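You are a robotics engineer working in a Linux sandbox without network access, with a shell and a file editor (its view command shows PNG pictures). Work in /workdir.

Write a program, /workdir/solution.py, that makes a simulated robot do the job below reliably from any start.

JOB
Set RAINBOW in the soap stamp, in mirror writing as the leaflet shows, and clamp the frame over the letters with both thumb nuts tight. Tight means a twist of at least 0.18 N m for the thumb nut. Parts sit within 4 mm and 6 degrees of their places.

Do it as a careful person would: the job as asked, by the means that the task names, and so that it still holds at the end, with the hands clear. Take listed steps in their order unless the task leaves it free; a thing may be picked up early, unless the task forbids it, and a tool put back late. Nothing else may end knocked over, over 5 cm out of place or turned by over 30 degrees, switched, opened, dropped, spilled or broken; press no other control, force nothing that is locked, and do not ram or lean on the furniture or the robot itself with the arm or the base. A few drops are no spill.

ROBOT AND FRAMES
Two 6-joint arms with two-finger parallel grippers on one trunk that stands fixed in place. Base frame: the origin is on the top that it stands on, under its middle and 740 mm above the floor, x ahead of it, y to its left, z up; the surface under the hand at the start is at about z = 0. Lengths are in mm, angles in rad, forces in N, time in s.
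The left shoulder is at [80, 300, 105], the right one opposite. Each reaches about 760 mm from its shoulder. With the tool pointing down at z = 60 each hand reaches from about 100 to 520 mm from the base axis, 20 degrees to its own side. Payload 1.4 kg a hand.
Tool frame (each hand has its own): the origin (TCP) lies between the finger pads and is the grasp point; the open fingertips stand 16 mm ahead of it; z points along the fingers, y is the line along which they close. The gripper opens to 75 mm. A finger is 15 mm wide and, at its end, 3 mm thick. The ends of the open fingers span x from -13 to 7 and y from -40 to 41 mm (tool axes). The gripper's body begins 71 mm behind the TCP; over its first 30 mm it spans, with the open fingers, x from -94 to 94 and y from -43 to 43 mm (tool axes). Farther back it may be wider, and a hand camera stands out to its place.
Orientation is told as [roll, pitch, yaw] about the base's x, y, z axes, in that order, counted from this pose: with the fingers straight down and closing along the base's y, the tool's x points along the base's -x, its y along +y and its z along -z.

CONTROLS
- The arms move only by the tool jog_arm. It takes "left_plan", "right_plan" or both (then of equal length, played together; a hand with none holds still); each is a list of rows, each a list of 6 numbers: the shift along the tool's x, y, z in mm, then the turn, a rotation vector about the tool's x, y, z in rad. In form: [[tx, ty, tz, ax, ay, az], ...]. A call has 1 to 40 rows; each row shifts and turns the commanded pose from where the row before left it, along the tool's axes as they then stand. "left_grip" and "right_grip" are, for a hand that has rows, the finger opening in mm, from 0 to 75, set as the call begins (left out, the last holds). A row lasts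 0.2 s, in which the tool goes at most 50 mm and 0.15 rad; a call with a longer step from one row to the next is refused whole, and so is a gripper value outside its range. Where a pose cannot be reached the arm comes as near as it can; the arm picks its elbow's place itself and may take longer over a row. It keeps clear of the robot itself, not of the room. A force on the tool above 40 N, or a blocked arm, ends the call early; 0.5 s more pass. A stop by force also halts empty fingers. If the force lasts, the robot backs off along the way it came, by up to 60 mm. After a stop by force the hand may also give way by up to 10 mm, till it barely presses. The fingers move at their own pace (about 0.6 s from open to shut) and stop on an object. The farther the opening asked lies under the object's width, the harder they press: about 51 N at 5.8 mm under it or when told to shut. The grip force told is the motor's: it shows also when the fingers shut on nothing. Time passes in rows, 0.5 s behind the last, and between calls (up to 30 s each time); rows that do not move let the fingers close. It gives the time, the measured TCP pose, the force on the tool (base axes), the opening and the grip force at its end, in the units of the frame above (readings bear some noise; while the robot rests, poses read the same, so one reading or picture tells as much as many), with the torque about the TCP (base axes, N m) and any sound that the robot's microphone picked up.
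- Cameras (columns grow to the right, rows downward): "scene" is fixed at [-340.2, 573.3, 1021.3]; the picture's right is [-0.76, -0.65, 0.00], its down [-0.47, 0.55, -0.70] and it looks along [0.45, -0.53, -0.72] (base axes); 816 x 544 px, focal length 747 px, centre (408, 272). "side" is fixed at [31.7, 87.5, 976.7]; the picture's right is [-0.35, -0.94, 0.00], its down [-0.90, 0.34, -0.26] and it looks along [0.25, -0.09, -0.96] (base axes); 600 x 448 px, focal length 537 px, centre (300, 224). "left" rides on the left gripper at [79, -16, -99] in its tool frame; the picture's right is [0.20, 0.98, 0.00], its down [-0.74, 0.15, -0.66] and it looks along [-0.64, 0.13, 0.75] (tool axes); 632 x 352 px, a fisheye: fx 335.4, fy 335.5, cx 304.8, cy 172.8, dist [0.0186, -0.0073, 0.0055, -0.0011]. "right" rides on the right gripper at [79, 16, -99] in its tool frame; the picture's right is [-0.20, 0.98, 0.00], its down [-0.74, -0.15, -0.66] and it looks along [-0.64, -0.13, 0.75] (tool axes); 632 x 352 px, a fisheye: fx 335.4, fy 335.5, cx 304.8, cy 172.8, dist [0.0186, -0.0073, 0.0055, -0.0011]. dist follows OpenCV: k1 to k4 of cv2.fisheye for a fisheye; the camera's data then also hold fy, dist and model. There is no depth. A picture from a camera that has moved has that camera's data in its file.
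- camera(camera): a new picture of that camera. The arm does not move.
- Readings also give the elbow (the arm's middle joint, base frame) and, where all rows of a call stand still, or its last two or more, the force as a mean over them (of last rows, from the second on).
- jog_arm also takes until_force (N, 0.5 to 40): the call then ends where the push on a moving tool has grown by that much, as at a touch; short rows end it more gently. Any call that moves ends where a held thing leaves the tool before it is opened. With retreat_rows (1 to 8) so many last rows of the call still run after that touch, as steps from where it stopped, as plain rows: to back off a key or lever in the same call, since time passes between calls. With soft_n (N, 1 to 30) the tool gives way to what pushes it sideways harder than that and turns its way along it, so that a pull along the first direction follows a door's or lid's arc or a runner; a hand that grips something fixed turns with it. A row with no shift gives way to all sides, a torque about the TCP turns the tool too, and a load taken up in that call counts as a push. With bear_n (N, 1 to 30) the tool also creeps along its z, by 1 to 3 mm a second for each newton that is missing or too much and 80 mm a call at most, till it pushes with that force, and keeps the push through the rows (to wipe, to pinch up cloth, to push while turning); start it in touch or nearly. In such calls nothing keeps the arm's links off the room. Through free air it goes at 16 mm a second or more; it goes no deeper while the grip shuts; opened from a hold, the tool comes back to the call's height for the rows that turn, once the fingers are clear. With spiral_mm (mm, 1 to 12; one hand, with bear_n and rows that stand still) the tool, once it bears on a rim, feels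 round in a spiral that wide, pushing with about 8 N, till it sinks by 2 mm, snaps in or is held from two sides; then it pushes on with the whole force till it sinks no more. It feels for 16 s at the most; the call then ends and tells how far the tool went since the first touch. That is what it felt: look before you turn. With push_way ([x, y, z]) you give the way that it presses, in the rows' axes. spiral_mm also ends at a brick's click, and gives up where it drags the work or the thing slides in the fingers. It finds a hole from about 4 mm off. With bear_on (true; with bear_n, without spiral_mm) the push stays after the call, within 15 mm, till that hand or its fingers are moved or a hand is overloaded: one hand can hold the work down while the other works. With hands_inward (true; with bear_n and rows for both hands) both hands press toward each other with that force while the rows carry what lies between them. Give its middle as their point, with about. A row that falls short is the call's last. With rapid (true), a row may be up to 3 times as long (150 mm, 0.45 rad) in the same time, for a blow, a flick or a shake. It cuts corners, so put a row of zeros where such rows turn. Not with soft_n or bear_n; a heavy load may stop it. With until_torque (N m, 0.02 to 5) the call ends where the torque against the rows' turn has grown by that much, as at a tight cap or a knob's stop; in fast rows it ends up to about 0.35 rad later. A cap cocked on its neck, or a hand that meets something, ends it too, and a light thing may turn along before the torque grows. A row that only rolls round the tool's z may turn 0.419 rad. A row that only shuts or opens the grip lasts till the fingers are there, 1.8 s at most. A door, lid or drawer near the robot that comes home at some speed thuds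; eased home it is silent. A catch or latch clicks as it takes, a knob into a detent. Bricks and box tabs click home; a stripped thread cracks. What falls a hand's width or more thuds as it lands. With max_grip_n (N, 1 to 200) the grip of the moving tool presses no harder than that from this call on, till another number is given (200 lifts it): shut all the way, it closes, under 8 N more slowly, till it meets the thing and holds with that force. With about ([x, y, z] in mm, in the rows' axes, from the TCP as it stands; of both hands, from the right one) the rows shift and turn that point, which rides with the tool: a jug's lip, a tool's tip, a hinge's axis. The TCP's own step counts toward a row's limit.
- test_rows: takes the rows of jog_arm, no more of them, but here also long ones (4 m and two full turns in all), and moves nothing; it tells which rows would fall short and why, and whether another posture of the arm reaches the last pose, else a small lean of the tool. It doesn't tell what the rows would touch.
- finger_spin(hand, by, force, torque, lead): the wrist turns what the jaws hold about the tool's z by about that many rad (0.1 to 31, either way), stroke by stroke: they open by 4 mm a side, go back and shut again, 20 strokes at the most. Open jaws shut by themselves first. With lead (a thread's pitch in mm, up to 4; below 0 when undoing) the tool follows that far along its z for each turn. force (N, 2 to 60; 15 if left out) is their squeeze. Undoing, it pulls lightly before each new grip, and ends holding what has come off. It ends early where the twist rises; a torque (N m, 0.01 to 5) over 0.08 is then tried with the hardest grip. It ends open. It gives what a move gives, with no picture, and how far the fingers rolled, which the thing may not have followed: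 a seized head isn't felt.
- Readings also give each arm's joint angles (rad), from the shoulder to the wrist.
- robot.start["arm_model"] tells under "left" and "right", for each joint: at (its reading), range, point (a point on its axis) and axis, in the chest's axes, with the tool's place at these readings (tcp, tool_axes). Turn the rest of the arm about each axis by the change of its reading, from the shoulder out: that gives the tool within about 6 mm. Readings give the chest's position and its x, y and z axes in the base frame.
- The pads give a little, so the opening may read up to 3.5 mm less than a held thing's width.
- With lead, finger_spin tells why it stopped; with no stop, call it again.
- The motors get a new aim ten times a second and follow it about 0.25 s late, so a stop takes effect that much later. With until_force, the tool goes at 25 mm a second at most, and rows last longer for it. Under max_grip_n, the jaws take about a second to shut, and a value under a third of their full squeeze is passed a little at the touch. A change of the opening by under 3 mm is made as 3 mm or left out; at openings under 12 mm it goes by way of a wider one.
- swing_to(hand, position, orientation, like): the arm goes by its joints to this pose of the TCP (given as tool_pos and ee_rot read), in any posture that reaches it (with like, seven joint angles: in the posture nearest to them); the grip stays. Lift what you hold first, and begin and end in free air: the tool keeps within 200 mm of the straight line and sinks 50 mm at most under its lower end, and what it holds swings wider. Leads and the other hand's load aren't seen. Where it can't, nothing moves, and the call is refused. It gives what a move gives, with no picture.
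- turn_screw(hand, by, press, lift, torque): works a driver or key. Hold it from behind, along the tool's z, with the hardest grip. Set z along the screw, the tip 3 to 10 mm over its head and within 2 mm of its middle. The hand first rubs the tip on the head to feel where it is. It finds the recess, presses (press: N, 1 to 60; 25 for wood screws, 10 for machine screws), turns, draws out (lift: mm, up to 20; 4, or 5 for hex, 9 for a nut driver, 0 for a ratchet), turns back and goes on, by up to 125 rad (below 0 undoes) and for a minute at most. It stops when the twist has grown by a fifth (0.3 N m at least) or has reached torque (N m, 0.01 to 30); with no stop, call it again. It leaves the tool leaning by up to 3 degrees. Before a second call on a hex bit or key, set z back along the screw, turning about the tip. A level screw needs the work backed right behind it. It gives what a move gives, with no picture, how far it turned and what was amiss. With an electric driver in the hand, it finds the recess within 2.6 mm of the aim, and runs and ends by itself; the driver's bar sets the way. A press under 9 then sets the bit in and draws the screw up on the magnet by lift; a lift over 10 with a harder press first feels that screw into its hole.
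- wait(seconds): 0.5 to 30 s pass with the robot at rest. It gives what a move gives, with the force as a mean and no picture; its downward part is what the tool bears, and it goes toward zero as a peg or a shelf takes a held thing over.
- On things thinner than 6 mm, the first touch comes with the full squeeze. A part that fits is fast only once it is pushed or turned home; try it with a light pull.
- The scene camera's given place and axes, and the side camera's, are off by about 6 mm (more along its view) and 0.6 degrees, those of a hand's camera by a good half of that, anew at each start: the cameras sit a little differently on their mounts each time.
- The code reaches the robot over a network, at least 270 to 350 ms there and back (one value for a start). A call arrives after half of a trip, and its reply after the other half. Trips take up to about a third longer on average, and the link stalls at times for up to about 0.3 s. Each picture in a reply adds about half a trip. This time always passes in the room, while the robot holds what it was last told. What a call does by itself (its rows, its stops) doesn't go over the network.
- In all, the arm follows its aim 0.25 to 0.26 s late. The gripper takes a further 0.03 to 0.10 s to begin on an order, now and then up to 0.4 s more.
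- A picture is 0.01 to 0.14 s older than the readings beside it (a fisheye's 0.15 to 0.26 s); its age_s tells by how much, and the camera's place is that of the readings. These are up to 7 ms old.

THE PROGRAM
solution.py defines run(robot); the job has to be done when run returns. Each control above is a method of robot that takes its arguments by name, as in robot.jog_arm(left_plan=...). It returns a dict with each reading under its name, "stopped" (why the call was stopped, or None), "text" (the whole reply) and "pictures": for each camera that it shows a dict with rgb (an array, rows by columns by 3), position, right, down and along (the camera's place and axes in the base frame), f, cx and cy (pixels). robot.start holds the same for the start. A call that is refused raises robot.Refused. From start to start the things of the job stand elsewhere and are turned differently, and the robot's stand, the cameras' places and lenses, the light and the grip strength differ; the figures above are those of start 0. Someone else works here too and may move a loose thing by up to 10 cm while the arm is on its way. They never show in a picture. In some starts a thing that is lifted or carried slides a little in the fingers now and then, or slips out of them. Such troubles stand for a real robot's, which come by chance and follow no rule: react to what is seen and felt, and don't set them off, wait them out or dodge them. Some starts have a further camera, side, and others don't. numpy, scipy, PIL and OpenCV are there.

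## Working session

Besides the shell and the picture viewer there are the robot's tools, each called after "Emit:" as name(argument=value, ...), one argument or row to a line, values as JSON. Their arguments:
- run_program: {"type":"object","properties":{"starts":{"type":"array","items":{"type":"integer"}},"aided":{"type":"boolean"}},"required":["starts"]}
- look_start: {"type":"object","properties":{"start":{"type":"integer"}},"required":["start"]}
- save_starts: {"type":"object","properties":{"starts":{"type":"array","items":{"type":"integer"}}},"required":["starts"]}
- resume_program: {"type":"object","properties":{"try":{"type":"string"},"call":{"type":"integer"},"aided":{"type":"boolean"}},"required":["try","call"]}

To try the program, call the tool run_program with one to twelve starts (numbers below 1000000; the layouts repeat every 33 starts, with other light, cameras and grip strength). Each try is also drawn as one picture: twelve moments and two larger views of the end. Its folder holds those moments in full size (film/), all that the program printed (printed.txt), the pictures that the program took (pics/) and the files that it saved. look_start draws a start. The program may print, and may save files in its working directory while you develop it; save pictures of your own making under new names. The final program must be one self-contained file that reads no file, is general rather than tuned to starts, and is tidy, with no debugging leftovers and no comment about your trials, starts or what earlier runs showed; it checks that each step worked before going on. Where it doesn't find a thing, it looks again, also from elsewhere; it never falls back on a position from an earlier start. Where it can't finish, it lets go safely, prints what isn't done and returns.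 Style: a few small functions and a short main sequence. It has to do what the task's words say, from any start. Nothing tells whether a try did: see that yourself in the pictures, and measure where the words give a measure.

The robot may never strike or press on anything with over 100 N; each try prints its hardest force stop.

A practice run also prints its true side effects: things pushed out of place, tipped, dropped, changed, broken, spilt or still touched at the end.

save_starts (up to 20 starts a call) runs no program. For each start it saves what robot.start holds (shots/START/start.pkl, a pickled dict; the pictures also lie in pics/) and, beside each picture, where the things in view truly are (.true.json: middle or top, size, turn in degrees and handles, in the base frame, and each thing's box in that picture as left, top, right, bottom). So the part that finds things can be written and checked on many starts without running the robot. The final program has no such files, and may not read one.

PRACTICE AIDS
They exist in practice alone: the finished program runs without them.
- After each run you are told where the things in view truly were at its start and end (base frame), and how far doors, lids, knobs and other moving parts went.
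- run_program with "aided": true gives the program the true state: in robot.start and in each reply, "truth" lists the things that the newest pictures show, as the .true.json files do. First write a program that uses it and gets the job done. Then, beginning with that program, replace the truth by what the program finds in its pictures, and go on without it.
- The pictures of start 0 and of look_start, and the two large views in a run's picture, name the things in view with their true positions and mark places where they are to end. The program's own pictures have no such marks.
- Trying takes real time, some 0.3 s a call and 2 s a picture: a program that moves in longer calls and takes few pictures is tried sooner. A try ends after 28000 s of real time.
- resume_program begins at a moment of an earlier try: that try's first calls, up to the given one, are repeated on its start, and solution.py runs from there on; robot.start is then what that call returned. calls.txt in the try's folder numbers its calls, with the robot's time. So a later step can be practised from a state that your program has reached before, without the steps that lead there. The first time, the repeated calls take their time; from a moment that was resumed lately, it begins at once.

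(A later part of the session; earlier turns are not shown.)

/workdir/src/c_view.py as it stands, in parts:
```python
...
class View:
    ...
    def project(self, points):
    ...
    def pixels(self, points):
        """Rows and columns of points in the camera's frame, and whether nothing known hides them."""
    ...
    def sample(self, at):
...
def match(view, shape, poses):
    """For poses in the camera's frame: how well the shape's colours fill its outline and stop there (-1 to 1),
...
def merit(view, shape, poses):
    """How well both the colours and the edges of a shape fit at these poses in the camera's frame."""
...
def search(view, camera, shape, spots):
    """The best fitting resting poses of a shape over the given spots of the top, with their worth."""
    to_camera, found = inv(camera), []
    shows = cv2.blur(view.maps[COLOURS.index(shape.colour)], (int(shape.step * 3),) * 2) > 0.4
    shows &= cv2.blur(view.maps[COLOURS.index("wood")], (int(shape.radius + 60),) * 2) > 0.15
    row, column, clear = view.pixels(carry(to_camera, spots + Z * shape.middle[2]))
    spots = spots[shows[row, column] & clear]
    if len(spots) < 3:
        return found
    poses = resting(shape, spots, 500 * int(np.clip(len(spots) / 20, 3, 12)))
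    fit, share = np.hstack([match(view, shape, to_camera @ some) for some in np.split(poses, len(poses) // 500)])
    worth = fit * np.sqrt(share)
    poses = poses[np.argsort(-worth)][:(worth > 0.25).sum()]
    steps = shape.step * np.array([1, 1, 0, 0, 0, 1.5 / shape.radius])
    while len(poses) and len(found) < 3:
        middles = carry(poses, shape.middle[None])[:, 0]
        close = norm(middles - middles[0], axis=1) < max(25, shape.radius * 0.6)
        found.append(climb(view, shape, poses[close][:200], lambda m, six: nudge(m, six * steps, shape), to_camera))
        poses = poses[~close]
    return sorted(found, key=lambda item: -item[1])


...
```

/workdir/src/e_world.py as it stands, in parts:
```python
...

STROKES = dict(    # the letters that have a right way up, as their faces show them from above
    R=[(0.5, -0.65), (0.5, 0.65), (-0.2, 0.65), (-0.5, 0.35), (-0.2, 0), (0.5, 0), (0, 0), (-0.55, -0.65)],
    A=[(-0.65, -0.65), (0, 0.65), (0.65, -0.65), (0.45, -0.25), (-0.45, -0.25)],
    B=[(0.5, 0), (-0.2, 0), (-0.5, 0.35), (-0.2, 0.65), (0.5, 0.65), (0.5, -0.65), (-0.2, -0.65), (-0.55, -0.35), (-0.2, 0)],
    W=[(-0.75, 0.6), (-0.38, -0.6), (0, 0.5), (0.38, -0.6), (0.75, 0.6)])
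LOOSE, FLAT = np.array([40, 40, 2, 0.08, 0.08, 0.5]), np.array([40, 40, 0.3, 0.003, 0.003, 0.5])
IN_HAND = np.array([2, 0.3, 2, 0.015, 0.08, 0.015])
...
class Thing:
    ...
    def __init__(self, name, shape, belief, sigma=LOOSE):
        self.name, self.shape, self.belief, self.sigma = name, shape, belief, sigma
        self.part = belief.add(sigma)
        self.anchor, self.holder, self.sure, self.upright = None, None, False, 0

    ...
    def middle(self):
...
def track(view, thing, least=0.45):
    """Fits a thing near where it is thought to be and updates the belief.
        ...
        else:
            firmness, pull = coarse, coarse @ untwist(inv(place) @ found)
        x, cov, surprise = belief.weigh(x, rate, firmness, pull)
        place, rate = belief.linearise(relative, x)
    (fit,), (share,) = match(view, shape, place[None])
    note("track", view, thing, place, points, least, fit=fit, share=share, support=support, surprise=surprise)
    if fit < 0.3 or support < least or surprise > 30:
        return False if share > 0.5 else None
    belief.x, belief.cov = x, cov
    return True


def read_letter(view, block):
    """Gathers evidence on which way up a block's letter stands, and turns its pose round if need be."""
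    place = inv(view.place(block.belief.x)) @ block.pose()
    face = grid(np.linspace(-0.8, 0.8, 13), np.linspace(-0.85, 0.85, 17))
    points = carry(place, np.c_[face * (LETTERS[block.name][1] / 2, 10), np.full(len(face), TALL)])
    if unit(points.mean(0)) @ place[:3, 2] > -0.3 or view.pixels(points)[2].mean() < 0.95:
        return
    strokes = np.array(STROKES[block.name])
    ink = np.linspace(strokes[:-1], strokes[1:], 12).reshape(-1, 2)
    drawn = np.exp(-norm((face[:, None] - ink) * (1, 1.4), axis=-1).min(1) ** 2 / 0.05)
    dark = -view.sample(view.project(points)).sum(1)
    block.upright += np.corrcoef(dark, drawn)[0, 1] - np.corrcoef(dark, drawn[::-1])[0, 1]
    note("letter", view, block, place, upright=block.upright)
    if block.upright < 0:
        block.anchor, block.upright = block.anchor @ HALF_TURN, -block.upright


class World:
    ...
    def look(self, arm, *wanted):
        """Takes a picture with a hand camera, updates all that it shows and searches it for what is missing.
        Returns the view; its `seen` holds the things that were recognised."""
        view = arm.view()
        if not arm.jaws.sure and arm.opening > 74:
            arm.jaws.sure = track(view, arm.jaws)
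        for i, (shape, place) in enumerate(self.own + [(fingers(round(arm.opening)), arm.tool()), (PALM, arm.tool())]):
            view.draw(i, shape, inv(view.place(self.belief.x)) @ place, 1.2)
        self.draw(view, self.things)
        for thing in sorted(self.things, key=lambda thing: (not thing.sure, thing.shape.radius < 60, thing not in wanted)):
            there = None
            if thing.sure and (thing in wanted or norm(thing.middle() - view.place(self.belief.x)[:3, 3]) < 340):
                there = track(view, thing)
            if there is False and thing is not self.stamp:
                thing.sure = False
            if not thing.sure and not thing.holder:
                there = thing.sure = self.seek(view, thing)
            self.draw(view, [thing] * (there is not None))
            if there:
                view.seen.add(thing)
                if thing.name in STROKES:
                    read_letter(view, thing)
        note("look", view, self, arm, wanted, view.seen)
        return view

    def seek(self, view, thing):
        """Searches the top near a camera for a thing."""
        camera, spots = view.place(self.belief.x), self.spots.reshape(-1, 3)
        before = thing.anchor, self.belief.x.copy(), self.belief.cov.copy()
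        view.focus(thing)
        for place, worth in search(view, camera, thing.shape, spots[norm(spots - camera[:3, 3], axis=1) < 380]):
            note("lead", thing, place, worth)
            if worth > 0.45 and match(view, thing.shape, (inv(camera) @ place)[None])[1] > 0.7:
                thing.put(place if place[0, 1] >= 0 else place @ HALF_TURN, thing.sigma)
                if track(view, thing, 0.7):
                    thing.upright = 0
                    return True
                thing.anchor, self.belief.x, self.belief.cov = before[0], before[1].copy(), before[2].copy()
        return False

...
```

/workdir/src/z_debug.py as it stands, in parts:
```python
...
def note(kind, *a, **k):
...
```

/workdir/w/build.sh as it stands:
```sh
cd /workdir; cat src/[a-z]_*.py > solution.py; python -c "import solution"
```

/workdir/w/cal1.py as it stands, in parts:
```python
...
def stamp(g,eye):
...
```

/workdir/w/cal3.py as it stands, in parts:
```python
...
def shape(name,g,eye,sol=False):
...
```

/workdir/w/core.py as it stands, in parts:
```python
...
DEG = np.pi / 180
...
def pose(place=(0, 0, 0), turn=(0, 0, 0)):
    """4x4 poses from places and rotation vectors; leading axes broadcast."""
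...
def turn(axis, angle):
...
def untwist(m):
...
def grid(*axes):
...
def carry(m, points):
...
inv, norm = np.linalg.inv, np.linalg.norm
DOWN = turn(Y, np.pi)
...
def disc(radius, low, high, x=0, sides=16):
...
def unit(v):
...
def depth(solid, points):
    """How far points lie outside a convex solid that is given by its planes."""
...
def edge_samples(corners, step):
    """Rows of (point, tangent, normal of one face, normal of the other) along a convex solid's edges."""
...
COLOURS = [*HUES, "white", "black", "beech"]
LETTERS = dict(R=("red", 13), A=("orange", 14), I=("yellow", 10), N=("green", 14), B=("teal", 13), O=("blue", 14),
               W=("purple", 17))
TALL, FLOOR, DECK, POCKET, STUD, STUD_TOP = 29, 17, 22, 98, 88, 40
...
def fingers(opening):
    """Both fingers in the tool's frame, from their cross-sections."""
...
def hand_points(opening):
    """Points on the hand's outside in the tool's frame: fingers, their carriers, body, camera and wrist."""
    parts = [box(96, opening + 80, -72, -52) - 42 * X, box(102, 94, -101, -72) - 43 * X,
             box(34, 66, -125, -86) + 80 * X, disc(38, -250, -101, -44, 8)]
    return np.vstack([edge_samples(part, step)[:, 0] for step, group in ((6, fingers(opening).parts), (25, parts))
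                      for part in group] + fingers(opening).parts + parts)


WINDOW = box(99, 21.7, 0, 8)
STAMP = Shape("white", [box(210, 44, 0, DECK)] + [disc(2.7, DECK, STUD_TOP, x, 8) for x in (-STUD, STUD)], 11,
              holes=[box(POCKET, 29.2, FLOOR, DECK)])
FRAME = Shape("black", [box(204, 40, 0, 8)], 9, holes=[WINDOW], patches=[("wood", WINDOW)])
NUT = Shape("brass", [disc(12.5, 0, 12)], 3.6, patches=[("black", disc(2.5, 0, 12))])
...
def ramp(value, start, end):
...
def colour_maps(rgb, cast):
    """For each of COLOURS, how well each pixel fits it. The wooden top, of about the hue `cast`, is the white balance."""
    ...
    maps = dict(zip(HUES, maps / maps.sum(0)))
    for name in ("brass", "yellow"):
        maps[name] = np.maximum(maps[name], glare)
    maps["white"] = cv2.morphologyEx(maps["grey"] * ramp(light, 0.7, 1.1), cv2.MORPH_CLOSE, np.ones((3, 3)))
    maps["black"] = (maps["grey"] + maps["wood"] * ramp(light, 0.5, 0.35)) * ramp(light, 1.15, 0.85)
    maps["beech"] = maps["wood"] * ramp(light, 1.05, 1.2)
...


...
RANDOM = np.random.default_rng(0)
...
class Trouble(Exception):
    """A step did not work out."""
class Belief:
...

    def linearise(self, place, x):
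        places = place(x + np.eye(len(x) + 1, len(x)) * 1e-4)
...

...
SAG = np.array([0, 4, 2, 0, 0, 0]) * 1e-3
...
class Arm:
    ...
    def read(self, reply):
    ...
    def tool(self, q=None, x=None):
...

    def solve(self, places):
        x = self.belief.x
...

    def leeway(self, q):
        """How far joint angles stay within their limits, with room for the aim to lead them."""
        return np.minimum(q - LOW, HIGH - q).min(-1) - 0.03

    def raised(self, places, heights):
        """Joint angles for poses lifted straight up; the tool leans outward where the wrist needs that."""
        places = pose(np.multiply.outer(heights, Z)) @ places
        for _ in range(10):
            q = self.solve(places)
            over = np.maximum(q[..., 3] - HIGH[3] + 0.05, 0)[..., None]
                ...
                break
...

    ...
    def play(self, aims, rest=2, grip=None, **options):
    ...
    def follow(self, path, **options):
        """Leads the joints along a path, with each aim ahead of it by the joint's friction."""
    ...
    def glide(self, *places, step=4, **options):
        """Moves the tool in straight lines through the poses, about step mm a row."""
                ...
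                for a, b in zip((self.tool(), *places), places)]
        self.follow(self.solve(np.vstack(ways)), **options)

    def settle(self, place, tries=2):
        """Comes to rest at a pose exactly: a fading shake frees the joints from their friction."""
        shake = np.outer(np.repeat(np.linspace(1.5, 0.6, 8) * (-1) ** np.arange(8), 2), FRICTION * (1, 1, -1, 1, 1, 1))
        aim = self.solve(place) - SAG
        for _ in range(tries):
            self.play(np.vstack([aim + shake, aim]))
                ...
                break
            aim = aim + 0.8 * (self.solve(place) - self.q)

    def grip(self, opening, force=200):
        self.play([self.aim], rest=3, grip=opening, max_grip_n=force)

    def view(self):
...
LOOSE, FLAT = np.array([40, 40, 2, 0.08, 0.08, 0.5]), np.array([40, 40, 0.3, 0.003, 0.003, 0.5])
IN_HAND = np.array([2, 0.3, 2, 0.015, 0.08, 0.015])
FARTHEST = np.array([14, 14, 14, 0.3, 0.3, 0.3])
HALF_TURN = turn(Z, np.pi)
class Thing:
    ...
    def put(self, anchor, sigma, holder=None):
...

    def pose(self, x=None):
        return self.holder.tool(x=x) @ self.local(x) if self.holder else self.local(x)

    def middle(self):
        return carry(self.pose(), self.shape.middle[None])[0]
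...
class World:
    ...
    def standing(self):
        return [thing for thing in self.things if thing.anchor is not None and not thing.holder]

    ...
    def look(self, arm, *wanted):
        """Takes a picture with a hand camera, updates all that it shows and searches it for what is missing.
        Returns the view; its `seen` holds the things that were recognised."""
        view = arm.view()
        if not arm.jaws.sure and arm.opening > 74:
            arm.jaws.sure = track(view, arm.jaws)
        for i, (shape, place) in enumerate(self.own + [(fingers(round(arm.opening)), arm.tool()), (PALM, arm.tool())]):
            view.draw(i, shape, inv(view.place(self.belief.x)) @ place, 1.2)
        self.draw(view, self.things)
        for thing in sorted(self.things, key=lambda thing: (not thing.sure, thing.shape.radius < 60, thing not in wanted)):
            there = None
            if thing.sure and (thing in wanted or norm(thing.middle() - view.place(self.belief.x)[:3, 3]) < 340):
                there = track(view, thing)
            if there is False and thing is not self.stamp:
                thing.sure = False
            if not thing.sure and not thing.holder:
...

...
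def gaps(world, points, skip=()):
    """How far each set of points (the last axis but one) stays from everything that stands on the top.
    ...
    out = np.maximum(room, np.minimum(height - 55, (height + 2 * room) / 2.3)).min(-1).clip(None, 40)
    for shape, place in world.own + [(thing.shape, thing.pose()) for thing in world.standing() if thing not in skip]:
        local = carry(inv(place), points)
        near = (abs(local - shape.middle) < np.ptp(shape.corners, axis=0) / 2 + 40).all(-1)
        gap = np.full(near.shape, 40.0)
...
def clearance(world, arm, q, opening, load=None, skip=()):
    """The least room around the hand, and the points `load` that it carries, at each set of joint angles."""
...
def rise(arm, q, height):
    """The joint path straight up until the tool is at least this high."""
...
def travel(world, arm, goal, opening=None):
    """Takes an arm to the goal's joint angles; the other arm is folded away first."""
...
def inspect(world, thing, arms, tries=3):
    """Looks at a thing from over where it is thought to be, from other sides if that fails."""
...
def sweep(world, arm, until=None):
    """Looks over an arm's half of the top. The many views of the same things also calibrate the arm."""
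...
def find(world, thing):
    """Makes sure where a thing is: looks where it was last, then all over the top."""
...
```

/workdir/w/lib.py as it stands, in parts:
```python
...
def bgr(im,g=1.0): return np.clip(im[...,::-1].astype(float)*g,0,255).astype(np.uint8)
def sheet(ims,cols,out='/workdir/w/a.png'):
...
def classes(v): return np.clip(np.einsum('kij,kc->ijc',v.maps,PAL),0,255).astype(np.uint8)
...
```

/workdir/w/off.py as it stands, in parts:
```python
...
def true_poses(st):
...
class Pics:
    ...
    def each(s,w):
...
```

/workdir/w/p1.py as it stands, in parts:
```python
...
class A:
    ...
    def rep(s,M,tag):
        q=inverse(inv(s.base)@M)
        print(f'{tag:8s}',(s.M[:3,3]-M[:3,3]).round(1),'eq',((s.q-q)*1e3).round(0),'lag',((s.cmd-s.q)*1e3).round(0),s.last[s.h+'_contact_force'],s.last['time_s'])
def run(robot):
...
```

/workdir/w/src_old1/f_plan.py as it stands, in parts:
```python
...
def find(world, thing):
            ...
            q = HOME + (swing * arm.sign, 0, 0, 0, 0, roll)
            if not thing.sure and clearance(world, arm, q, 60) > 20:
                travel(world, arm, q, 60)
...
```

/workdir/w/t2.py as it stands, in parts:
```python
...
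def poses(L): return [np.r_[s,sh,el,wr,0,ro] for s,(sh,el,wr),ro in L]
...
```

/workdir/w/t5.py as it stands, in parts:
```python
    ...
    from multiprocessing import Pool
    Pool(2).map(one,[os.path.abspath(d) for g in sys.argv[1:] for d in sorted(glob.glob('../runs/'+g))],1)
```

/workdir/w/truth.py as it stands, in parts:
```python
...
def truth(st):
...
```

View /workdir/w/a.png

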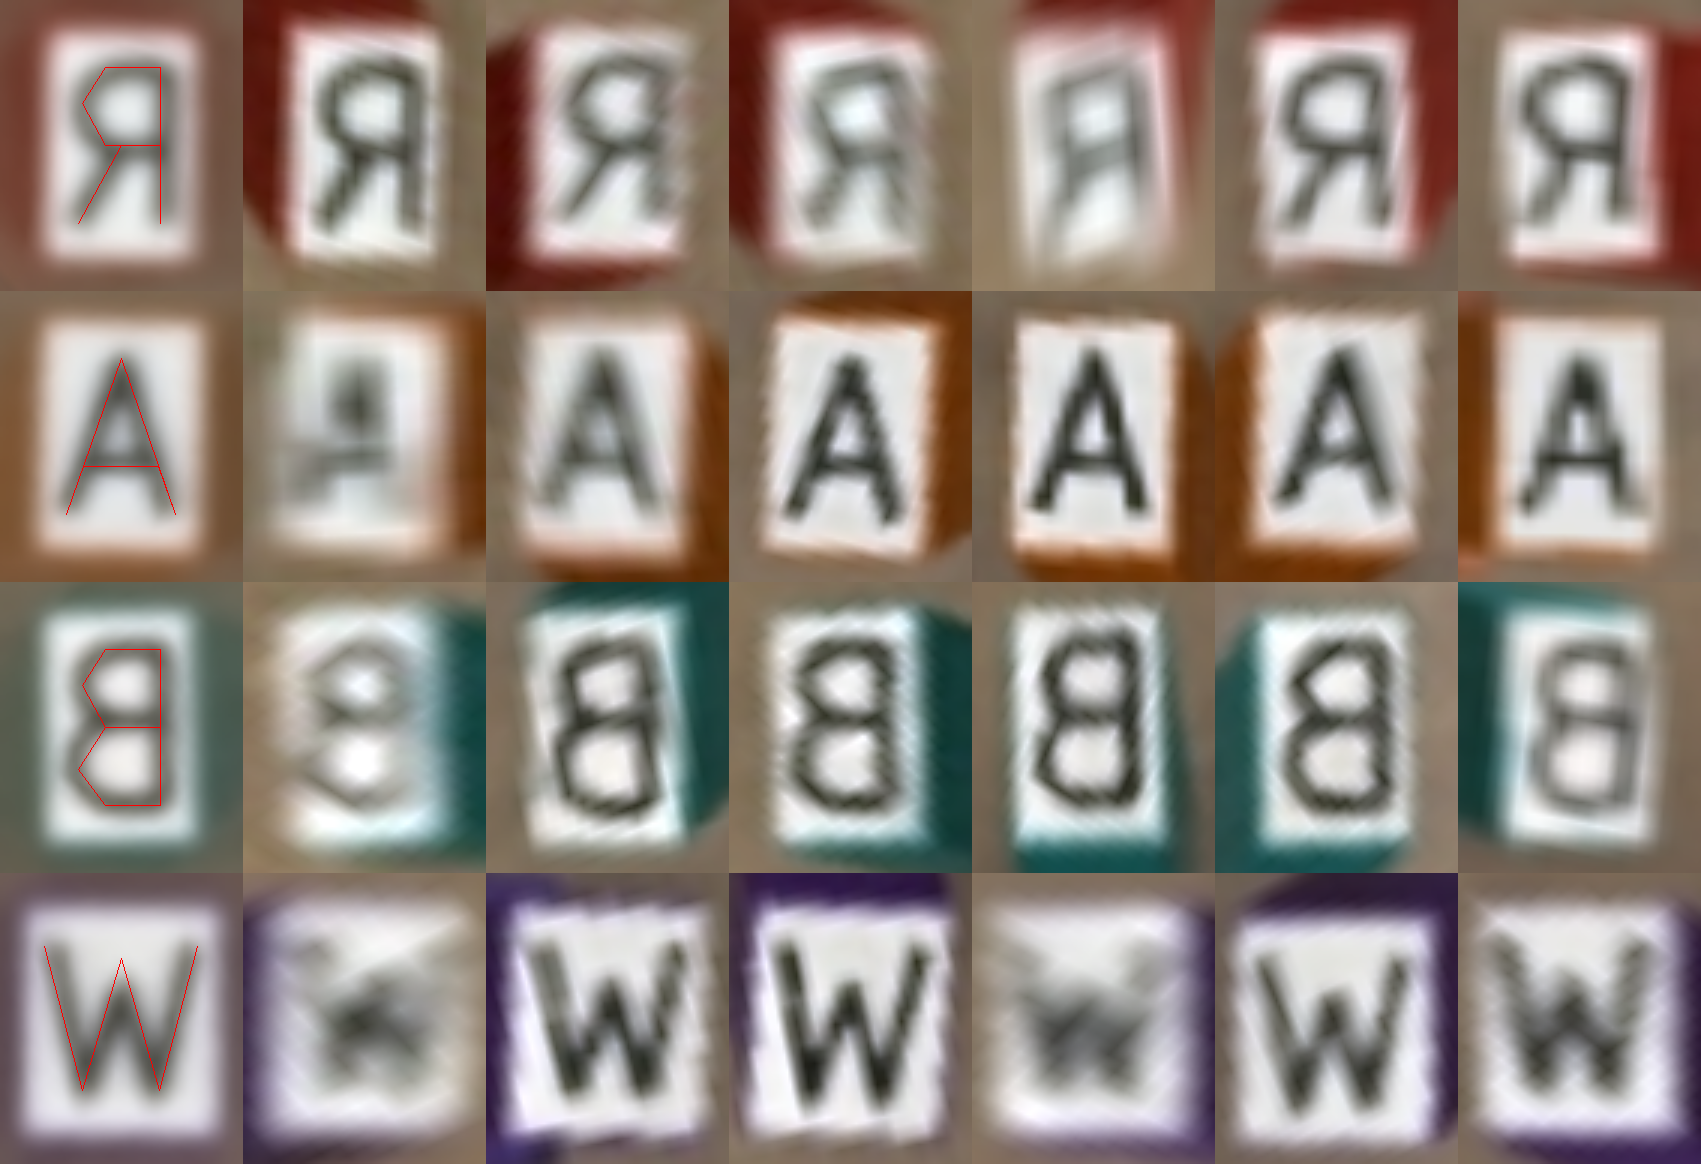

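```bash
cd /workdir; python - <<'E'
s=open('src/e_world.py').read()
a=s.index("    R=[(");b=s.index("LOOSE, FLAT")
s=s[:a]+'''    R=[(6, -7), (6, 6), (3, 7), (-2, 7), (-5, 5), (-5, 2), (-2, 0), (6, -0.5), (-1, -0.5), (-5.5, -7)],
    A=[(-6, -6.5), (0, 6.5), (6, -6.5), (4.3, -2.7), (-4.3, -2.7)],
    B=[(6, 0.6), (-3, 0.6), (-5, 3.5), (-3, 6.5), (4, 7), (6, 5.5), (6, -5.5), (3, -7), (-3, -6.7), (-6, -3.5), (-3, 0.6)],
    W=[(-7, 6.3), (-3.6, -6.5), (0, 2.5), (3.6, -6.5), (7, 6.3)])
'''+s[b:]
s=s.replace("as their faces show them from above","seen from above; a face spans -10 to 10 both ways")
a=s.index("    face = grid(");b=s.index("    note(\"letter\"")
s=s[:a]+'''    face = grid(np.linspace(-8, 8, 13), np.linspace(-8.5, 8.5, 17))
    points = np.c_[face * (LETTERS[block.name][1] / 20, 1), np.full(len(face), TALL)]
    points = carry(place, points + grid((-0.8, 0, 0.8), (-0.8, 0, 0.8), [0])[:, None])
    if unit(place[:3, 3]) @ place[:3, 2] > -0.3 or view.pixels(points)[2].mean() < 0.95:
        return
    strokes = np.array(STROKES[block.name])
    ink = np.linspace(strokes[:-1], strokes[1:], 12).reshape(-1, 2)
    drawn = np.exp(-norm((face[:, None] - ink) * (1, 1.4), axis=-1).min(1) ** 2 / 5)
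    likeness = np.corrcoef(-view.sample(view.project(points)).sum(-1), [drawn, drawn[::-1]])[:-2, -2:].max(0)
    block.upright += (likeness[0] - likeness[1]) * (200 / norm(place[:3, 3])) ** 2
'''+s[b:]
s=s.replace("self.anchor, self.holder, self.sure, self.upright = None, None, False, 0","self.anchor, self.holder, self.sure, self.worth, self.upright = None, None, False, 0, 0")
s=s.replace("    belief.x, belief.cov = x, cov\n    return True","    belief.x, belief.cov, thing.worth = x, cov, max(thing.worth, merit(view, shape, place[None])[0])\n    return True")
s=s.replace('''                thing.sure = False
            if not thing.sure and not thing.holder:
                there = thing.sure = self.seek(view, thing)
''','''                thing.sure, thing.worth = False, 0
            if thing.worth < 0.66 and not thing.holder and self.seek(view, thing):
                there = thing.sure = True
''')
s=s.replace("if worth > 0.45 and match(","if worth > max(0.45, thing.worth + 0.03) and match(").replace("track(view, thing, 0.7)","track(view, thing, 0.6)")
open('src/e_world.py','w').write(s)
s=open('src/c_view.py').read()
s=s.replace('''    while len(poses) and len(found) < 3:
        middles = carry(poses, shape.middle[None])[:, 0]
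        close = norm(middles - middles[0], axis=1) < max(25, shape.radius * 0.6)
''','''    while len(poses) and len(found) < 4:
        middles, upright = carry(poses, shape.middle[None])[:, 0], poses[:, 2, 2] > 0.9
        close = (norm(middles - middles[0], axis=1) < max(25, shape.radius * 0.4)) & (upright == upright[0])
''')
open('src/c_view.py','w').write(s)
E
sh w/build.sh; cd w; OMP_NUM_THREADS=1 python t5.py '01[01]_*'; grep -o '^#[0-9]*\| ?I[^ ]*\| I[ !][^a-zA-Z?]*m[^ ]*' /tmp/o/011_start14/dbg.txt | tr '\n' ' '; grep -ho ' B [^ ]* \[[^ ]*' /tmp/o/*/dbg.txt | cut -d' ' -f4 | tr '\n' ' '; cat > t6.py <<'E'
from off import *
ims=[]
for d,k in (('011_start14',(0,1,2)),('010_start10',(16,)),('011_start3',(0,7)),('011_start0',(11,14))):
    R=Pics('../runs/'+d);w=World(R);O=true_poses(R.st)
    import solution as S
    for i,arm in enumerate(R.each(w)):
        v=arm.view()
        if i in k:
            m=cv2.blur(v.maps[COLOURS.index('yellow')]+.3*v.maps[COLOURS.index('brass')],(15,15));p=v.project(carry(inv(v.place(w.belief.x)),O['I'][None,:3,3]+Z*14))[0].astype(int).clip(50,(580,300));
            c=lambda im:cv2.resize(im[p[1]-50:p[1]+50,p[0]-50:p[0]+50],None,fx=2.4,fy=2.4)
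            ims.append(np.vstack([c(bgr(v.rgb,1.3)),c(classes(v))]))
sheet(ims,8)
E
OMP_NUM_THREADS=1 python t6.py
```

```text
10 stamp(-1,1,0 0°) frame(-1,0,-0 0°) R(-1,1,-0 -2°) A(-0,-0,-1 0°) I(-2,2,0 -0°) N(-1,1,-1 2°) B(-1,-1,-1 -9°) O(-1,1,-1 1°) W(-1,2,-1 -0°) nut 1(-2,1,-1) nut 2(-2,2,0) rack(-1,1,0 -0°) rej 8 16
0 stamp(-0,-1,0 0°) frame(-0,-1,0 1°) R(2,-0,-1 6°) A(1,1,-1 0°) I(-1,1,-1 2°) N(-2,1,-0 -1°) B(1,-0,-1 -0°) O(-1,1,-3 -1°) W(-1,-1,-1 1°) nut 1(-1,-1,1) nut 2(-0,1,-0) rack(0,-1,0 0°) rej 0 18
3 stamp(-1,1,0 0°) frame(-0,-0,0 0°) R(2,-2,-1 1°) A(-1,3,-0 2°) I(-0,-2,-1 -4°) N(2,1,-1 -0°) B(-1,3,-0 -0°) O(1,-0,-0 -1°) W(1,2,-0 2°) nut 1(-1,1,0) nut 2(-2,1,0) rack(0,1,1 -0°) rej 4 15
14 stamp(1,-2,-0 0°) frame(0,-0,-0 0°) R(1,-1,0 1°) A(1,0,-1 1°) I(2,-2,-1 -11°) N(2,-1,0 3°) B(0,-1,1 -2°) O(1,-0,-1 -3°) W(2,0,-3 1°) nut 1(0,-1,0) nut 2(1,-1,1) rack(1,-0,1 0°) rej 6 18
#0  ?I[430,-81].55  I .44m.54/1/.65/1 #1  I!! .16m.27/.37/.48/1 #2  I .56m.46/.36/.74/4  ?I[422,-79].51  ?I[121,-90]L.46 #3 #4 #5 #6 #7 #8 #9  ?I[346,-486]L.48 #10  ?I[352,-471]L.55  ?I[345,-526]L.45  ?I[338,-525]L.42  ?I[374,-470]L.40 #12 #13 #14 #15 #16 #17 #18 #19 #20 #21 #22 [-.24] [+.43] [+.58] [+.74] [-.08] [+.14] [+.13] [+.26] [+.05] [+.12] [+.19] [+.25] [+.34] 
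```

View /workdir/w/a.png

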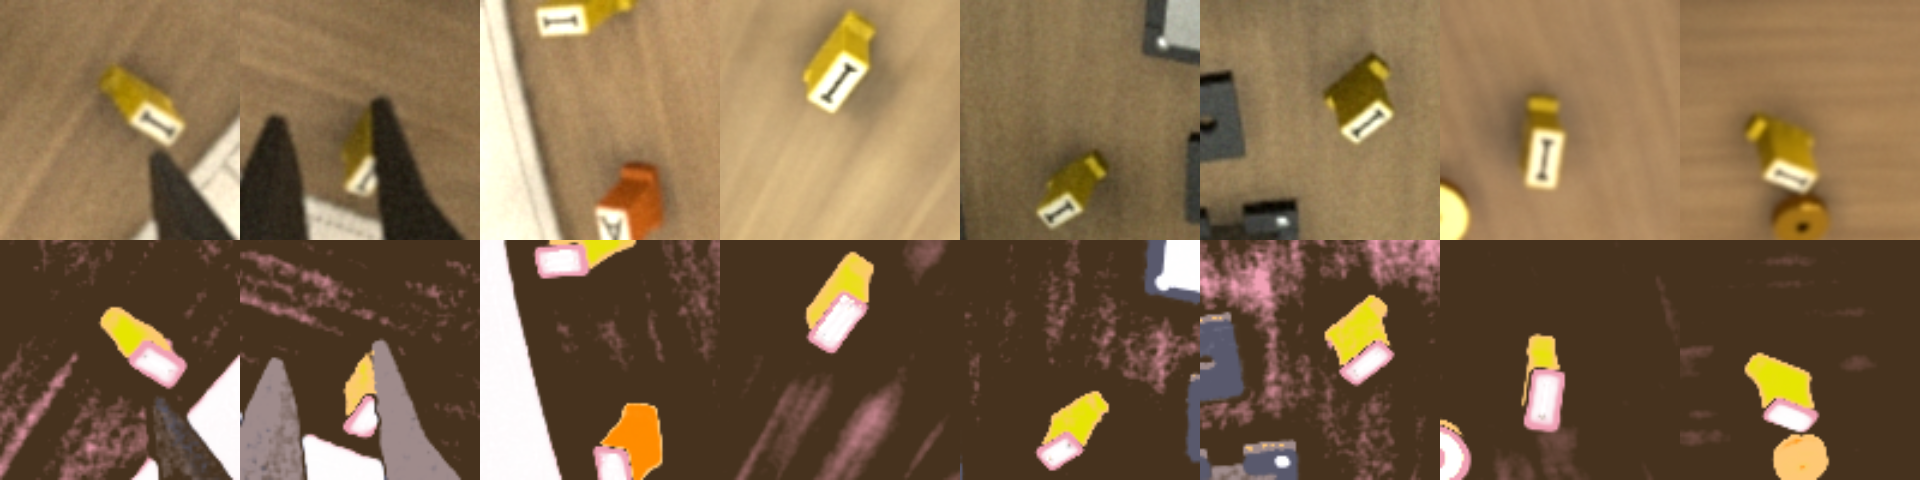

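```bash
cd /workdir; python - <<'E'
s=open('src/c_view.py').read()
s=s.replace('''    for name in ("brass", "yellow"):
        maps[name] = np.maximum(maps[name], glare)
    maps["white"] = cv2.morphologyEx(maps["grey"] * ramp(light, 0.7, 1.1), cv2.MORPH_CLOSE, np.ones((3, 3)))
''','''    maps["yellow"], maps["brass"] = (np.maximum(maps[one] + 0.6 * maps[other], glare)
                                     for one, other in (("yellow", "brass"), ("brass", "yellow")))
    pale = maps["wood"] * ramp(light, 1.5, 1.9)
    maps["wood"] = maps["wood"] - pale
    maps["white"] = cv2.morphologyEx(maps["grey"] * ramp(light, 0.7, 1.1) + pale, cv2.MORPH_CLOSE, np.ones((3, 3)))
''')
open('src/c_view.py','w').write(s)

s=open('src/b_shape.py').read()
s=s.replace('''    return np.vstack([edge_samples(part, step)[:, 0] for step, group in ((6, fingers(opening).parts), (25, parts))
                      for part in group] + fingers(opening).parts + parts)''','''    parts = fingers(opening).parts + parts
    return np.vstack(parts + [edge_samples(part, np.interp(part[:, 2].min(), (-70, -10), (25, 3)))[:, 0] for part in parts])''')
open('src/b_shape.py','w').write(s)

s=open('src/d_arm.py').read()
s=s.replace('''    def linearise(self''','''    def loosen(self, part, sigma):
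        self.cov[part, part] += np.diag(np.square(sigma))

    def linearise(self''')
s=s.replace('''    def solve(self, places):''','''    def pose(self, x=None):
        return self.tool(x=x)

    def solve(self, places):''')
s=s.replace("HIGH - q).min(-1) - 0.03","HIGH - q).min(-1) - 0.05")
s=s.replace("self.follow(self.solve(np.vstack(ways)), **options)","self.follow(self.raised(np.vstack(ways), 0), **options)")
s=s.replace("aim = self.solve(place) - SAG\n","goal = self.raised(place, 0)\n        aim = goal - SAG\n").replace("(self.solve(place) - self.q)","(goal - self.q)")
s=s.replace('''        self.play([self.aim], rest=3, grip=opening, max_grip_n=force)''','''        """Sets the fingers; the arm stops pressing on anything."""
        self.follow([self.q], rest=5, grip=opening, max_grip_n=force)''')
open('src/d_arm.py','w').write(s)

s=open('src/e_world.py').read()
s=s.replace("self.holder.tool(x=x) @ self.local(x)","self.holder.pose(x) @ self.local(x)")
s=s.replace("thing.anchor is not None and not thing.holder]","thing.anchor is not None and thing.holder not in self.arms]")
s=s.replace('''            if thing.sure and (thing in wanted or norm(thing.middle() - view.place(self.belief.x)[:3, 3]) < 340):
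                there = track(view, thing)
            if there is False and thing is not self.stamp:
''','''            near = thing.sure and not thing.holder and norm(thing.middle() - view.place(self.belief.x)[:3, 3]) < 320
            if near or thing.sure and thing in wanted:
                there = track(view, thing)
            if there is False and thing is not self.stamp and not thing.holder:
''')
s=s.replace("        view = arm.view()\n","        view = arm.view()\n        for thing in wanted:\n            self.belief.loosen(thing.part, IN_HAND if thing.holder in self.arms else np.minimum(thing.sigma, SHIFT / thing.shape.radius))\n")
s=s.replace("FARTHEST =","SHIFT = np.array([40, 40, 40, 1, 1, 1])\nFARTHEST =")
s=s.replace("IN_HAND = np.array([2, 0.3, 2, 0.015, 0.08, 0.015])","IN_HAND = np.array([1.5, 0.3, 1.5, 0.015, 0.06, 0.015])")
s=s.replace("key=lambda thing: (not thing.sure, thing.shape.radius < 60, thing not in wanted)","key=lambda thing: (not thing.sure, not thing.holder in self.arms, thing.shape.radius < 60)")
open('src/e_world.py','w').write(s)
E
cat > src/g_grasp.py <<'E'


# ---------------------------------------------------------------- choosing grasps

SLACK = 14    # how much wider than a thing the fingers open


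@functools.cache
def grasps(shape):
    """The ways to hold a shape: the tool's poses in its frame, the widths between the fingers, and their costs."""
    if shape is NUT:
        height, ways = 8, grid(np.arange(0, 360, 20), (-20, -10, 0, 10, 20), [0], [0])
    elif shape is FRAME:
        height, ways = 8, grid((0, 180), (-30, -15, 0, 15, 30), [0], [0])
    else:
        height, ways = 19, grid((0, 90, 180, 270), np.arange(-180, 180, 15), (-5.5, -3.5, -1.5, 1, 3.5), (0, 3.5))
    yaw, pitch, aside, back = ways.T
    tools = pose(Z * height, np.outer(yaw * DEG, Z)) @ turn(Y, pitch * DEG) @ DOWN @ pose(np.c_[aside, 0 * back, -10 - back])
    widths = np.ptp(tools[:, :3, 1] @ shape.parts[0].T, axis=1).round()
    tips = [carry(tool, fingers(width).edges[:, 0]) for tool, width in zip(tools, widths)]
    free = np.min([depth(solid, np.array(tips)) for solid in shape.solids], (0, 2)) > -1
    return tools[free], widths[free], (abs(aside + 0.5) / 8 + back / 5)[free]


def efforts(world, thing, places, base=0.0, slacks=(SLACK,)):
    """How awkward it is to hold a thing, by [place, arm, grasp], on top of `base`; inf where it can't be done.
    The room around the hand is checked, for the best of them, with the fingers open by each of the slacks."""
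    tools, widths, _ = grasps(thing.shape)
    total = np.where(-places[:, 2, :3] @ tools[:, :3, 2].T > 0.62, 0, np.inf)[:, None] + np.zeros((2, 1)) + base
    for a, arm in enumerate(world.arms):
        p, g = np.nonzero(total[:, a] < np.inf)
        held = places[p] @ tools[g]
        q = arm.solve(held)
        lowest = (held[:, 2] @ np.c_[HAND_HULL, np.ones(len(HAND_HULL))].T).min(1)
        cost = 3 * np.hypot(*held[:, 2, :2].T) + 8 * (0.2 - arm.leeway(q)).clip(0) + abs(q[:, 5]) / 10
        total[p, a, g] += np.where((arm.leeway(q) > 0) & (lowest > 0.5), cost, np.inf)
        if slacks:
            best = np.argsort(total[p, a, g])[:500]
            room = np.full(len(p), -1.0)
            for width in np.unique(widths[g[best]]):
                some = best[(widths[g[best]] == width) & (total[p[best], a, g[best]] < np.inf)]
                room[some] = np.min([gaps(world, carry(held[some], hand_points(max(width + slack, 0))), [thing])
                                     for slack in slacks], 0)
            total[p, a, g] += np.where(room > 0.8, 5 / room.clip(0.8), np.inf)
    return total


def free_places(world, thing):
    """Poses in which to set a thing down on the open top, where it then comes to rest, and what they cost."""
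    spots = grid(np.arange(110, 380, 15), np.arange(-255, 260, 15), [0])
    cone = np.vstack([disc(r, z, z)[::2] for r, z in ((0, 5), (20, 5), (40, 5), (75, 45), (110, 80))])
    worth = gaps(world, spots[:, None] + cone, [thing]).clip(None, 15) - abs(spots[:, 1]) / 30 + RANDOM.normal(0, 1, len(spots))
    chosen = []
    for _ in range(5):
        chosen.append(spots[worth.argmax()])
        worth[norm(spots - chosen[-1], axis=1) < 70] = -99
    shape, upright = thing.shape, thing.pose()[2, 2] > 0.8
    tilts = pose(turn=np.array([(0, 0, 0)] if upright else [(0, 0, 0), (0, 15, 0), (0, -15, 0), (25, 0, 0), (-25, 0, 0)]) * DEG)
    rests = np.repeat(shape.rests[:1] if upright else shape.rests, len(tilts), 0)
    tilted = rests @ np.tile(tilts, (len(rests) // len(tilts), 1, 1))
    tilted[:, 2, 3] -= carry(tilted, shape.corners)[..., 2].min(1)
    over = pose(np.array(chosen)[:, None], np.outer(np.arange(0, 360, 30) * DEG, Z)).reshape(-1, 1, 4, 4)
    places, rests = (over @ tilted).reshape(-1, 4, 4), (over @ rests).reshape(-1, 4, 4)
    room = gaps(world, carry(rests, shape.outline[:, 0]), [thing])
    return places, rests, np.where(room > 10, 30 / room.clip(10), np.inf) + norm(places - rests, axis=(1, 2)).clip(0, 2)


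def plan(world, thing, goals, steepest):
    """The arm and grasp with which to take a thing, and the pose to bring it to: one of the goals (then with True)
    or else a place from which it can be taken better. At a goal the tool leans by no more than `steepest`."""
    tools, widths, costs = grasps(thing.shape)
    if thing.holder:
        start = np.full((1, 2, len(tools)), np.inf)
        start[0, world.arms.index(thing.holder), thing.grasp] = 0
    else:
        start = efforts(world, thing, thing.pose()[None], costs + thing.grudge)
    finish = efforts(world, thing, goals, np.where(-tools[:, 2, 2] > np.cos(steepest), 0, np.inf), (-6, SLACK))
    direct = np.full_like(finish, np.inf) if thing.holder else start + 2 * finish
    least = (costs + 2 * finish.min(0)).min()
    if direct.min() < least + 4.5:
        total, places = direct, goals
    else:
        places, rests, cost = free_places(world, thing)
        then = efforts(world, thing, rests, costs + 2 * finish.min(0), ()).min((1, 2))
        then = np.minimum(then, least + 20 - 8 * rests[:, 2, 2])
        total = efforts(world, thing, places, start + (cost + then + 1)[:, None, None])
        if direct.min() <= total.min():
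            total, places = direct, goals
    if total.min() == np.inf:
        raise Trouble(f"no way to take {thing.name}")
    p, a, g = np.unravel_index(total.argmin(), total.shape)
    note("plan", thing.name, world.arms[a].side, g, "direct" if places is goals else places[p][:3, 3].round(), cost=total.min().round(1),
         direct=direct.min().round(1), least=least.round(1), tool=tools[g][:3].T[2:].round(1).tolist())
    return world.arms[a], g, places[p], places is goals
E
cat > src/h_skill.py <<'E'


# ---------------------------------------------------------------- skills

def apart(a, b):
    """The distance and the angle between two poses."""
    change = untwist(inv(a) @ b)
    return norm(change[:3]), norm(change[3:])


def holding(arm):
    return arm.held and abs(arm.opening + 1 - grasps(arm.held.shape)[1][arm.held.grasp]) < 4.5


def pick(world, thing, arm, grasp):
    """Looks at a thing from close by, grips it and lifts it."""
    tools, widths, _ = grasps(thing.shape)
    before = thing.pose()
    travel(world, arm, arm.raised(before @ tools[grasp] @ pose(-55 * Z), 0), widths[grasp] + SLACK)
    if thing not in world.look(arm, thing).seen or np.any(np.greater(apart(before, thing.pose()), (6, 0.2))):
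        raise Trouble(f"{thing.name} is not where it was")
    hold = thing.pose() @ tools[grasp]
    arm.glide(hold + pose(1.5 * Z) - np.eye(4))
    arm.settle(hold, 1)
    local = inv(arm.tool()) @ thing.pose()
    note("grip", thing.name, untwist(inv(hold) @ arm.tool()))
    arm.grip(0, 40)
    nominal = inv(tools[grasp])
    shift = carry(local, thing.shape.middle[None]) - carry(nominal, thing.shape.middle[None])
    thing.put(pose(shift[0] * (1, 0, 1)) @ nominal, IN_HAND / 2, arm)
    arm.held, thing.grasp = thing, grasp
    if not holding(arm):
        raise Trouble(f"the fingers missed {thing.name}")
    arm.follow(rise(arm, arm.q, arm.tool()[2, 3] + 45))


def check_hold(world, arm, *others):
    """Measures how the held thing sits in the fingers, along with other things."""
    for _ in range(3):
        if not holding(arm):
            break
        if arm.held in world.look(arm, arm.held, *others).seen:
            note("hold", arm.held.name, arm.opening, untwist(arm.held.local() @ grasps(arm.held.shape)[0][arm.held.grasp]))
            return
        world.belief.loosen(arm.held.part, 3 * IN_HAND)
    raise Trouble(f"{arm.held.name} is not in the fingers as it should be")


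def tool_for(arm, place):
    """The tool's pose that brings the held thing to a pose."""
    return place @ inv(arm.held.local())


def release(world, arm, onto=None):
    """Opens the fingers and lifts the hand off."""
    thing, place = arm.held, arm.held.pose()
    if holding(arm):
        thing.put(inv(onto.pose()) @ place if onto else place, SHIFT / 20, onto)
    else:
        thing.put(pose(-Z * place[2, 3]) @ place, thing.sigma)
        thing.sure, thing.worth = False, 0
    arm.held = None
    arm.grip(grasps(thing.shape)[1][thing.grasp] + SLACK)
    arm.follow(rise(arm, arm.q, arm.tool()[2, 3] + 50))


def set_down(world, arm, place):
    """Stands the held thing on the top."""
    thing = arm.held
    travel(world, arm, arm.raised(tool_for(arm, place), 35))
    check_hold(world, arm)
    arm.glide(tool_for(arm, pose(-2.5 * Z) @ place))
    release(world, arm)
    world.look(arm, thing)


def set_letter(world, arm, slot):
    """Puts the held block in the pocket like a book on a shelf: one end of its foot first, that end against
    the wall, upright, and then along the row up to its neighbour."""
    def at(along, across, up, tilt):
        return tool_for(arm, world.stamp.pose() @ slot @ pose((-along, side * across, up), -side * tilt * DEG * X))

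    side = max((1, -1), key=lambda s: arm.leeway(arm.solve(tool_for(arm, world.stamp.pose() @ slot @ turn(X, -s * 0.14)))))
    for _ in range(3):
        travel(world, arm, arm.raised(at(10, -3.5, 42, 8), 0))
        check_hold(world, arm, world.stamp)
        arm.glide(at(10, -3.5, 13, 8))
        check_hold(world, arm, world.stamp)
        arm.glide(at(5, -3.5, 10, 8), at(5, -3.5, -3, 8), at(1.5, -3.5, -3, 8), at(1.5, 3, -3, 8), at(1.5, 1.5, -4, 0),
                  at(1.5, 0, -4, 0), at(-3.5, 0, -3, 0), step=1.2)
        note("pressed", untwist(inv(world.stamp.pose() @ slot) @ arm.held.pose()), arm.reply[arm.side + "_contact_force"])
        arm.glide(arm.tool())
        check_hold(world, arm, world.stamp)
        note("seen", untwist(inv(world.stamp.pose() @ slot) @ arm.held.pose()))
        if seated(world, arm.held, slot):
            return release(world, arm, world.stamp)
    raise Trouble(f"{arm.held.name} does not go into the pocket")


def seated(world, thing, slot):
    """Whether a thing lies flat at its place in the stamp."""
    place = inv(world.stamp.pose() @ slot) @ thing.pose()
    return np.all(abs(place[:3, 3]) < (4, 2, 2)) and place[2, 2] > np.cos(6 * DEG)


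def let_go(world):
    """Frees the hands: what they still hold is set down on the open top."""
    for arm in world.arms:
        if holding(arm):
            try:
                set_down(world, arm, plan(world, arm.held, arm.held.pose()[None], 0)[2])
            except Trouble as trouble:
                print(trouble)
        if arm.held:
            release(world, arm)


def mount(world, thing, slots, fit, steepest=35 * DEG):
    """Brings a thing to one of its poses in the stamp and checks it there; whatever goes wrong, it begins anew."""
    for _ in range(10):
        try:
            find(world, thing)
            arm, grasp, place, direct = plan(world, thing, world.stamp.pose() @ slots, steepest)
            thing.grudge = thing.grudge + RANDOM.uniform(0, 0.5, (2, len(grasps(thing.shape)[0])))
            pick(world, thing, arm, grasp)
            if not direct:
                set_down(world, arm, place)
                continue
            slot = inv(world.stamp.pose()) @ place
            fit(world, arm, slot)
            seen = thing in world.look(arm, thing, world.stamp).seen or inspect(world, thing, world.arms)
            note("after", seen, untwist(inv(slot) @ thing.local()))
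            if seen and seated(world, thing, slot):
                return
            thing.put(thing.pose(), thing.sigma)
            thing.sure = seen
        except Trouble as trouble:
            print(trouble)
            note("trouble", trouble)
            let_go(world)
    raise Trouble(f"{thing.name} could not be put in its place")
E
python - <<'E'
s=open('/workdir/src/h_skill.py').read()
s=s.replace("            thing.grudge = thing.grudge + RANDOM.uniform(0, 0.5, (2, len(grasps(thing.shape)[0])))\n","")
s=s.replace("""            note("trouble", trouble)
""","""            note("trouble", trouble)
            thing.grudge = RANDOM.uniform(0, attempt / 2, (2, len(grasps(thing.shape)[0])))
""").replace("    for _ in range(10):\n        try:","    for attempt in range(10):\n        try:").replace("arm.glide(hold + pose(1.5 * Z) - np.eye(4))","arm.glide(pose(1.5 * Z) @ hold)")
open('/workdir/src/h_skill.py','w').write(s)
s=open('/workdir/src/e_world.py').read()
s=s.replace("self.worth, self.upright = None, None, False, 0, 0","self.worth, self.upright = None, None, False, 0, 0\n        self.grasp, self.grudge = None, 0")
open('/workdir/src/e_world.py','w').write(s)
s=open('/workdir/src/b_shape.py').read()
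s=s.replace("\n\nWINDOW =","\n\nHAND_HULL = hand_points(34)[ConvexHull(hand_points(34)).vertices]\nWINDOW =")
open('/workdir/src/b_shape.py','w').write(s)
s=open('/workdir/src/f_plan.py').read()
s=s.replace('''        local = carry(inv(place), points)
''','''        if len(points) == 0 or np.any(abs(place[:2, 3] - (low + high) / 2) > (high - low) / 2 + shape.radius + 40):
            continue
        local = carry(inv(place), points)
''').replace('''    for shape, place in world.own + [(thing.shape''','''    low, high = points[..., :2].min((0, 1), initial=1e3), points[..., :2].max((0, 1), initial=-1e3)
    for shape, place in world.own + [(thing.shape''').replace("if len(points) == 0 or np.any","if np.any")
s=s.replace("clearance(world, arm, q, 60) > 20","clearance(world, arm, q[None], 60) > 20")
open('/workdir/src/f_plan.py','w').write(s)
E
cat > src/y_main.py <<'E'


def letter_slots(block):
    """A block's poses in the stamp: seen from above, the word runs from right to left."""
    widths = [width for _, width in LETTERS.values()]
    i = list(LETTERS).index(block.name)
    slot = pose((POCKET / 2 - sum(widths[:i]) - widths[i] / 2, 0, FLOOR))
    return np.array([slot] if block.name in STROKES else [slot, slot @ HALF_TURN])


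def run(robot):
    world = World(robot)
    for arm in world.arms:
        sweep(world, arm)
    for block in world.blocks[:3]:
        mount(world, block, letter_slots(block), set_letter)
E
sh w/build.sh; cat > w/t7.py <<'E'
from off import *
import core
core.note=lambda k,*a,**kw: print('  ',*a,kw) if k=='plan' else None
class R:
    def __init__(s,S): s.start=S
for st in map(int,sys.argv[1:]):
    w=World(R(start(st)));O=true_poses(st);print(st,O['stamp'][:2,3])
    for t in w.things: t.put(O[t.name],t.sigma);t.sure=True
    for b in w.blocks:
        t0=time.time();print(b.name,b.middle().round(),end='');arm,g,place,d=plan(w,b,w.stamp.pose()@letter_slots(b),.6)
        if not d: b.put(place,b.sigma);plan(w,b,w.stamp.pose()@letter_slots(b),.6)
        b.put(letter_slots(b)[0],b.sigma,w.stamp)
    print(time.time()-t0)
E
cd w; OMP_NUM_THREADS=1 python t7.py 0 10; python -c "
from truth import *
print([(st,*np.array(truth(st)['soap stamp body']['centre'][:2]).astype(int).tolist()) for st in range(33)])"
```

```text
0 [ 217. -140.]
R [ 395. -165.   14.]   R right 310 direct {'cost': np.float64(2.0), 'direct': np.float64(2.0), 'least': np.float64(1.5), 'tool': [[0.0, 0.0, -1.0], [0.0, 1.5, 29.0]]}
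A [330.   1.  15.]   A right 516 direct {'cost': np.float64(2.5), 'direct': np.float64(2.5), 'least': np.float64(2.3), 'tool': [[-0.0, 0.0, -1.0], [-5.5, 0.0, 29.0]]}
I [261. 106.  14.]   I right 101 direct {'cost': np.float64(3.3), 'direct': np.float64(3.3), 'least': np.float64(2.9), 'tool': [[0.0, 0.0, -1.0], [5.5, 0.0, 29.0]]}
N [150. 113.  14.]   N right 516 direct {'cost': np.float64(2.4), 'direct': np.float64(2.4), 'least': np.float64(2.3), 'tool': [[-0.0, 0.0, -1.0], [-5.5, 0.0, 29.0]]}
B [ 381. -101.   14.]   B right 521 direct {'cost': np.float64(2.6), 'direct': np.float64(2.6), 'least': np.float64(2.4), 'tool': [[-0.0, 0.0, -1.0], [-5.5, 0.0, 29.0]]}
O [  76. -103.   14.]   O right 94 direct {'cost': np.float64(2.6), 'direct': np.float64(2.6), 'least': np.float64(2.2), 'tool': [[0.0, 0.0, -1.0], [5.5, 0.0, 29.0]]}
W [217.  20.  14.]   W right 509 direct {'cost': np.float64(5.9), 'direct': np.float64(5.9), 'least': np.float64(2.0), 'tool': [[0.3, -0.0, -1.0], [-6.0, 0.0, 27.8]]}
0.5597076416015625
10 [217. -40.]
R [367.  99.  15.]   R left 310 direct {'cost': np.float64(2.0), 'direct': np.float64(2.0), 'least': np.float64(1.5), 'tool': [[0.0, 0.0, -1.0], [0.0, 1.5, 29.0]]}
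A [ 381. -264.   14.]   A right 516 direct {'cost': np.float64(2.8), 'direct': np.float64(2.8), 'least': np.float64(2.2), 'tool': [[-0.0, 0.0, -1.0], [-5.5, 0.0, 29.0]]}
I [ 83. 146.  15.]   I right 541 direct {'cost': np.float64(3.2), 'direct': np.float64(3.2), 'least': np.float64(2.9), 'tool': [[-0.0, 0.0, -1.0], [-5.5, 0.0, 29.0]]}
N [ 386. -108.   14.]   N right 94 direct {'cost': np.float64(2.6), 'direct': np.float64(2.6), 'least': np.float64(2.2), 'tool': [[0.0, 0.0, -1.0], [5.5, 0.0, 29.0]]}
B [ 155. -110.   14.]   B right 310 [110. 105.   0.] {'cost': np.float64(4.8), 'direct': np.float64(inf), 'least': np.float64(2.3), 'tool': [[0.0, 0.0, -1.0], [0.0, 1.5, 29.0]]}
   B right 521 direct {'cost': np.float64(2.5), 'direct': np.float64(2.5), 'least': np.float64(2.3), 'tool': [[-0.0, 0.0, -1.0], [-5.5, 0.0, 29.0]]}
O [418. 135.  15.]   O left 520 [140.  30.   0.] {'cost': np.float64(4.5), 'direct': np.float64(12.6), 'least': np.float64(2.2), 'tool': [[-0.0, 0.0, -1.0], [-1.5, 0.0, 29.0]]}
   O right 94 direct {'cost': np.float64(2.4), 'direct': np.float64(2.4), 'least': np.float64(2.2), 'tool': [[0.0, 0.0, -1.0], [5.5, 0.0, 29.0]]}
W [250. 141.  15.]   W right 487 direct {'cost': np.float64(5.3), 'direct': np.float64(5.3), 'least': np.float64(2.0), 'tool': [[-0.3, 0.0, -1.0], [-2.7, 0.0, 30.1]]}
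0.3637566566467285
[(0, 217, -140), (1, 217, 60), (2, 167, -40), (3, 217, -40), (4, 217, -140), (5, 217, 60), (6, 217, -90), (7, 217, -40), (8, 217, -140), (9, 217, -40), (10, 217, -40), (11, 167, 60), (12, 217, -90), (13, 217, -140), (14, 217, -40), (15, 217, -40), (16, 217, 60), (17, 217, 10), (18, 217, -40), (19, 217, 60), (20, 217, -140), (21, 221, 27), (22, 217, -140), (23, 217, -40), (24, 217, 10), (25, 217, -40), (26, 217, 10), (27, 217, 60), (28, 217, 160), (29, 167, -40), (30, 217, -140), (31, 217, -40), (32, 217, -40)]
```

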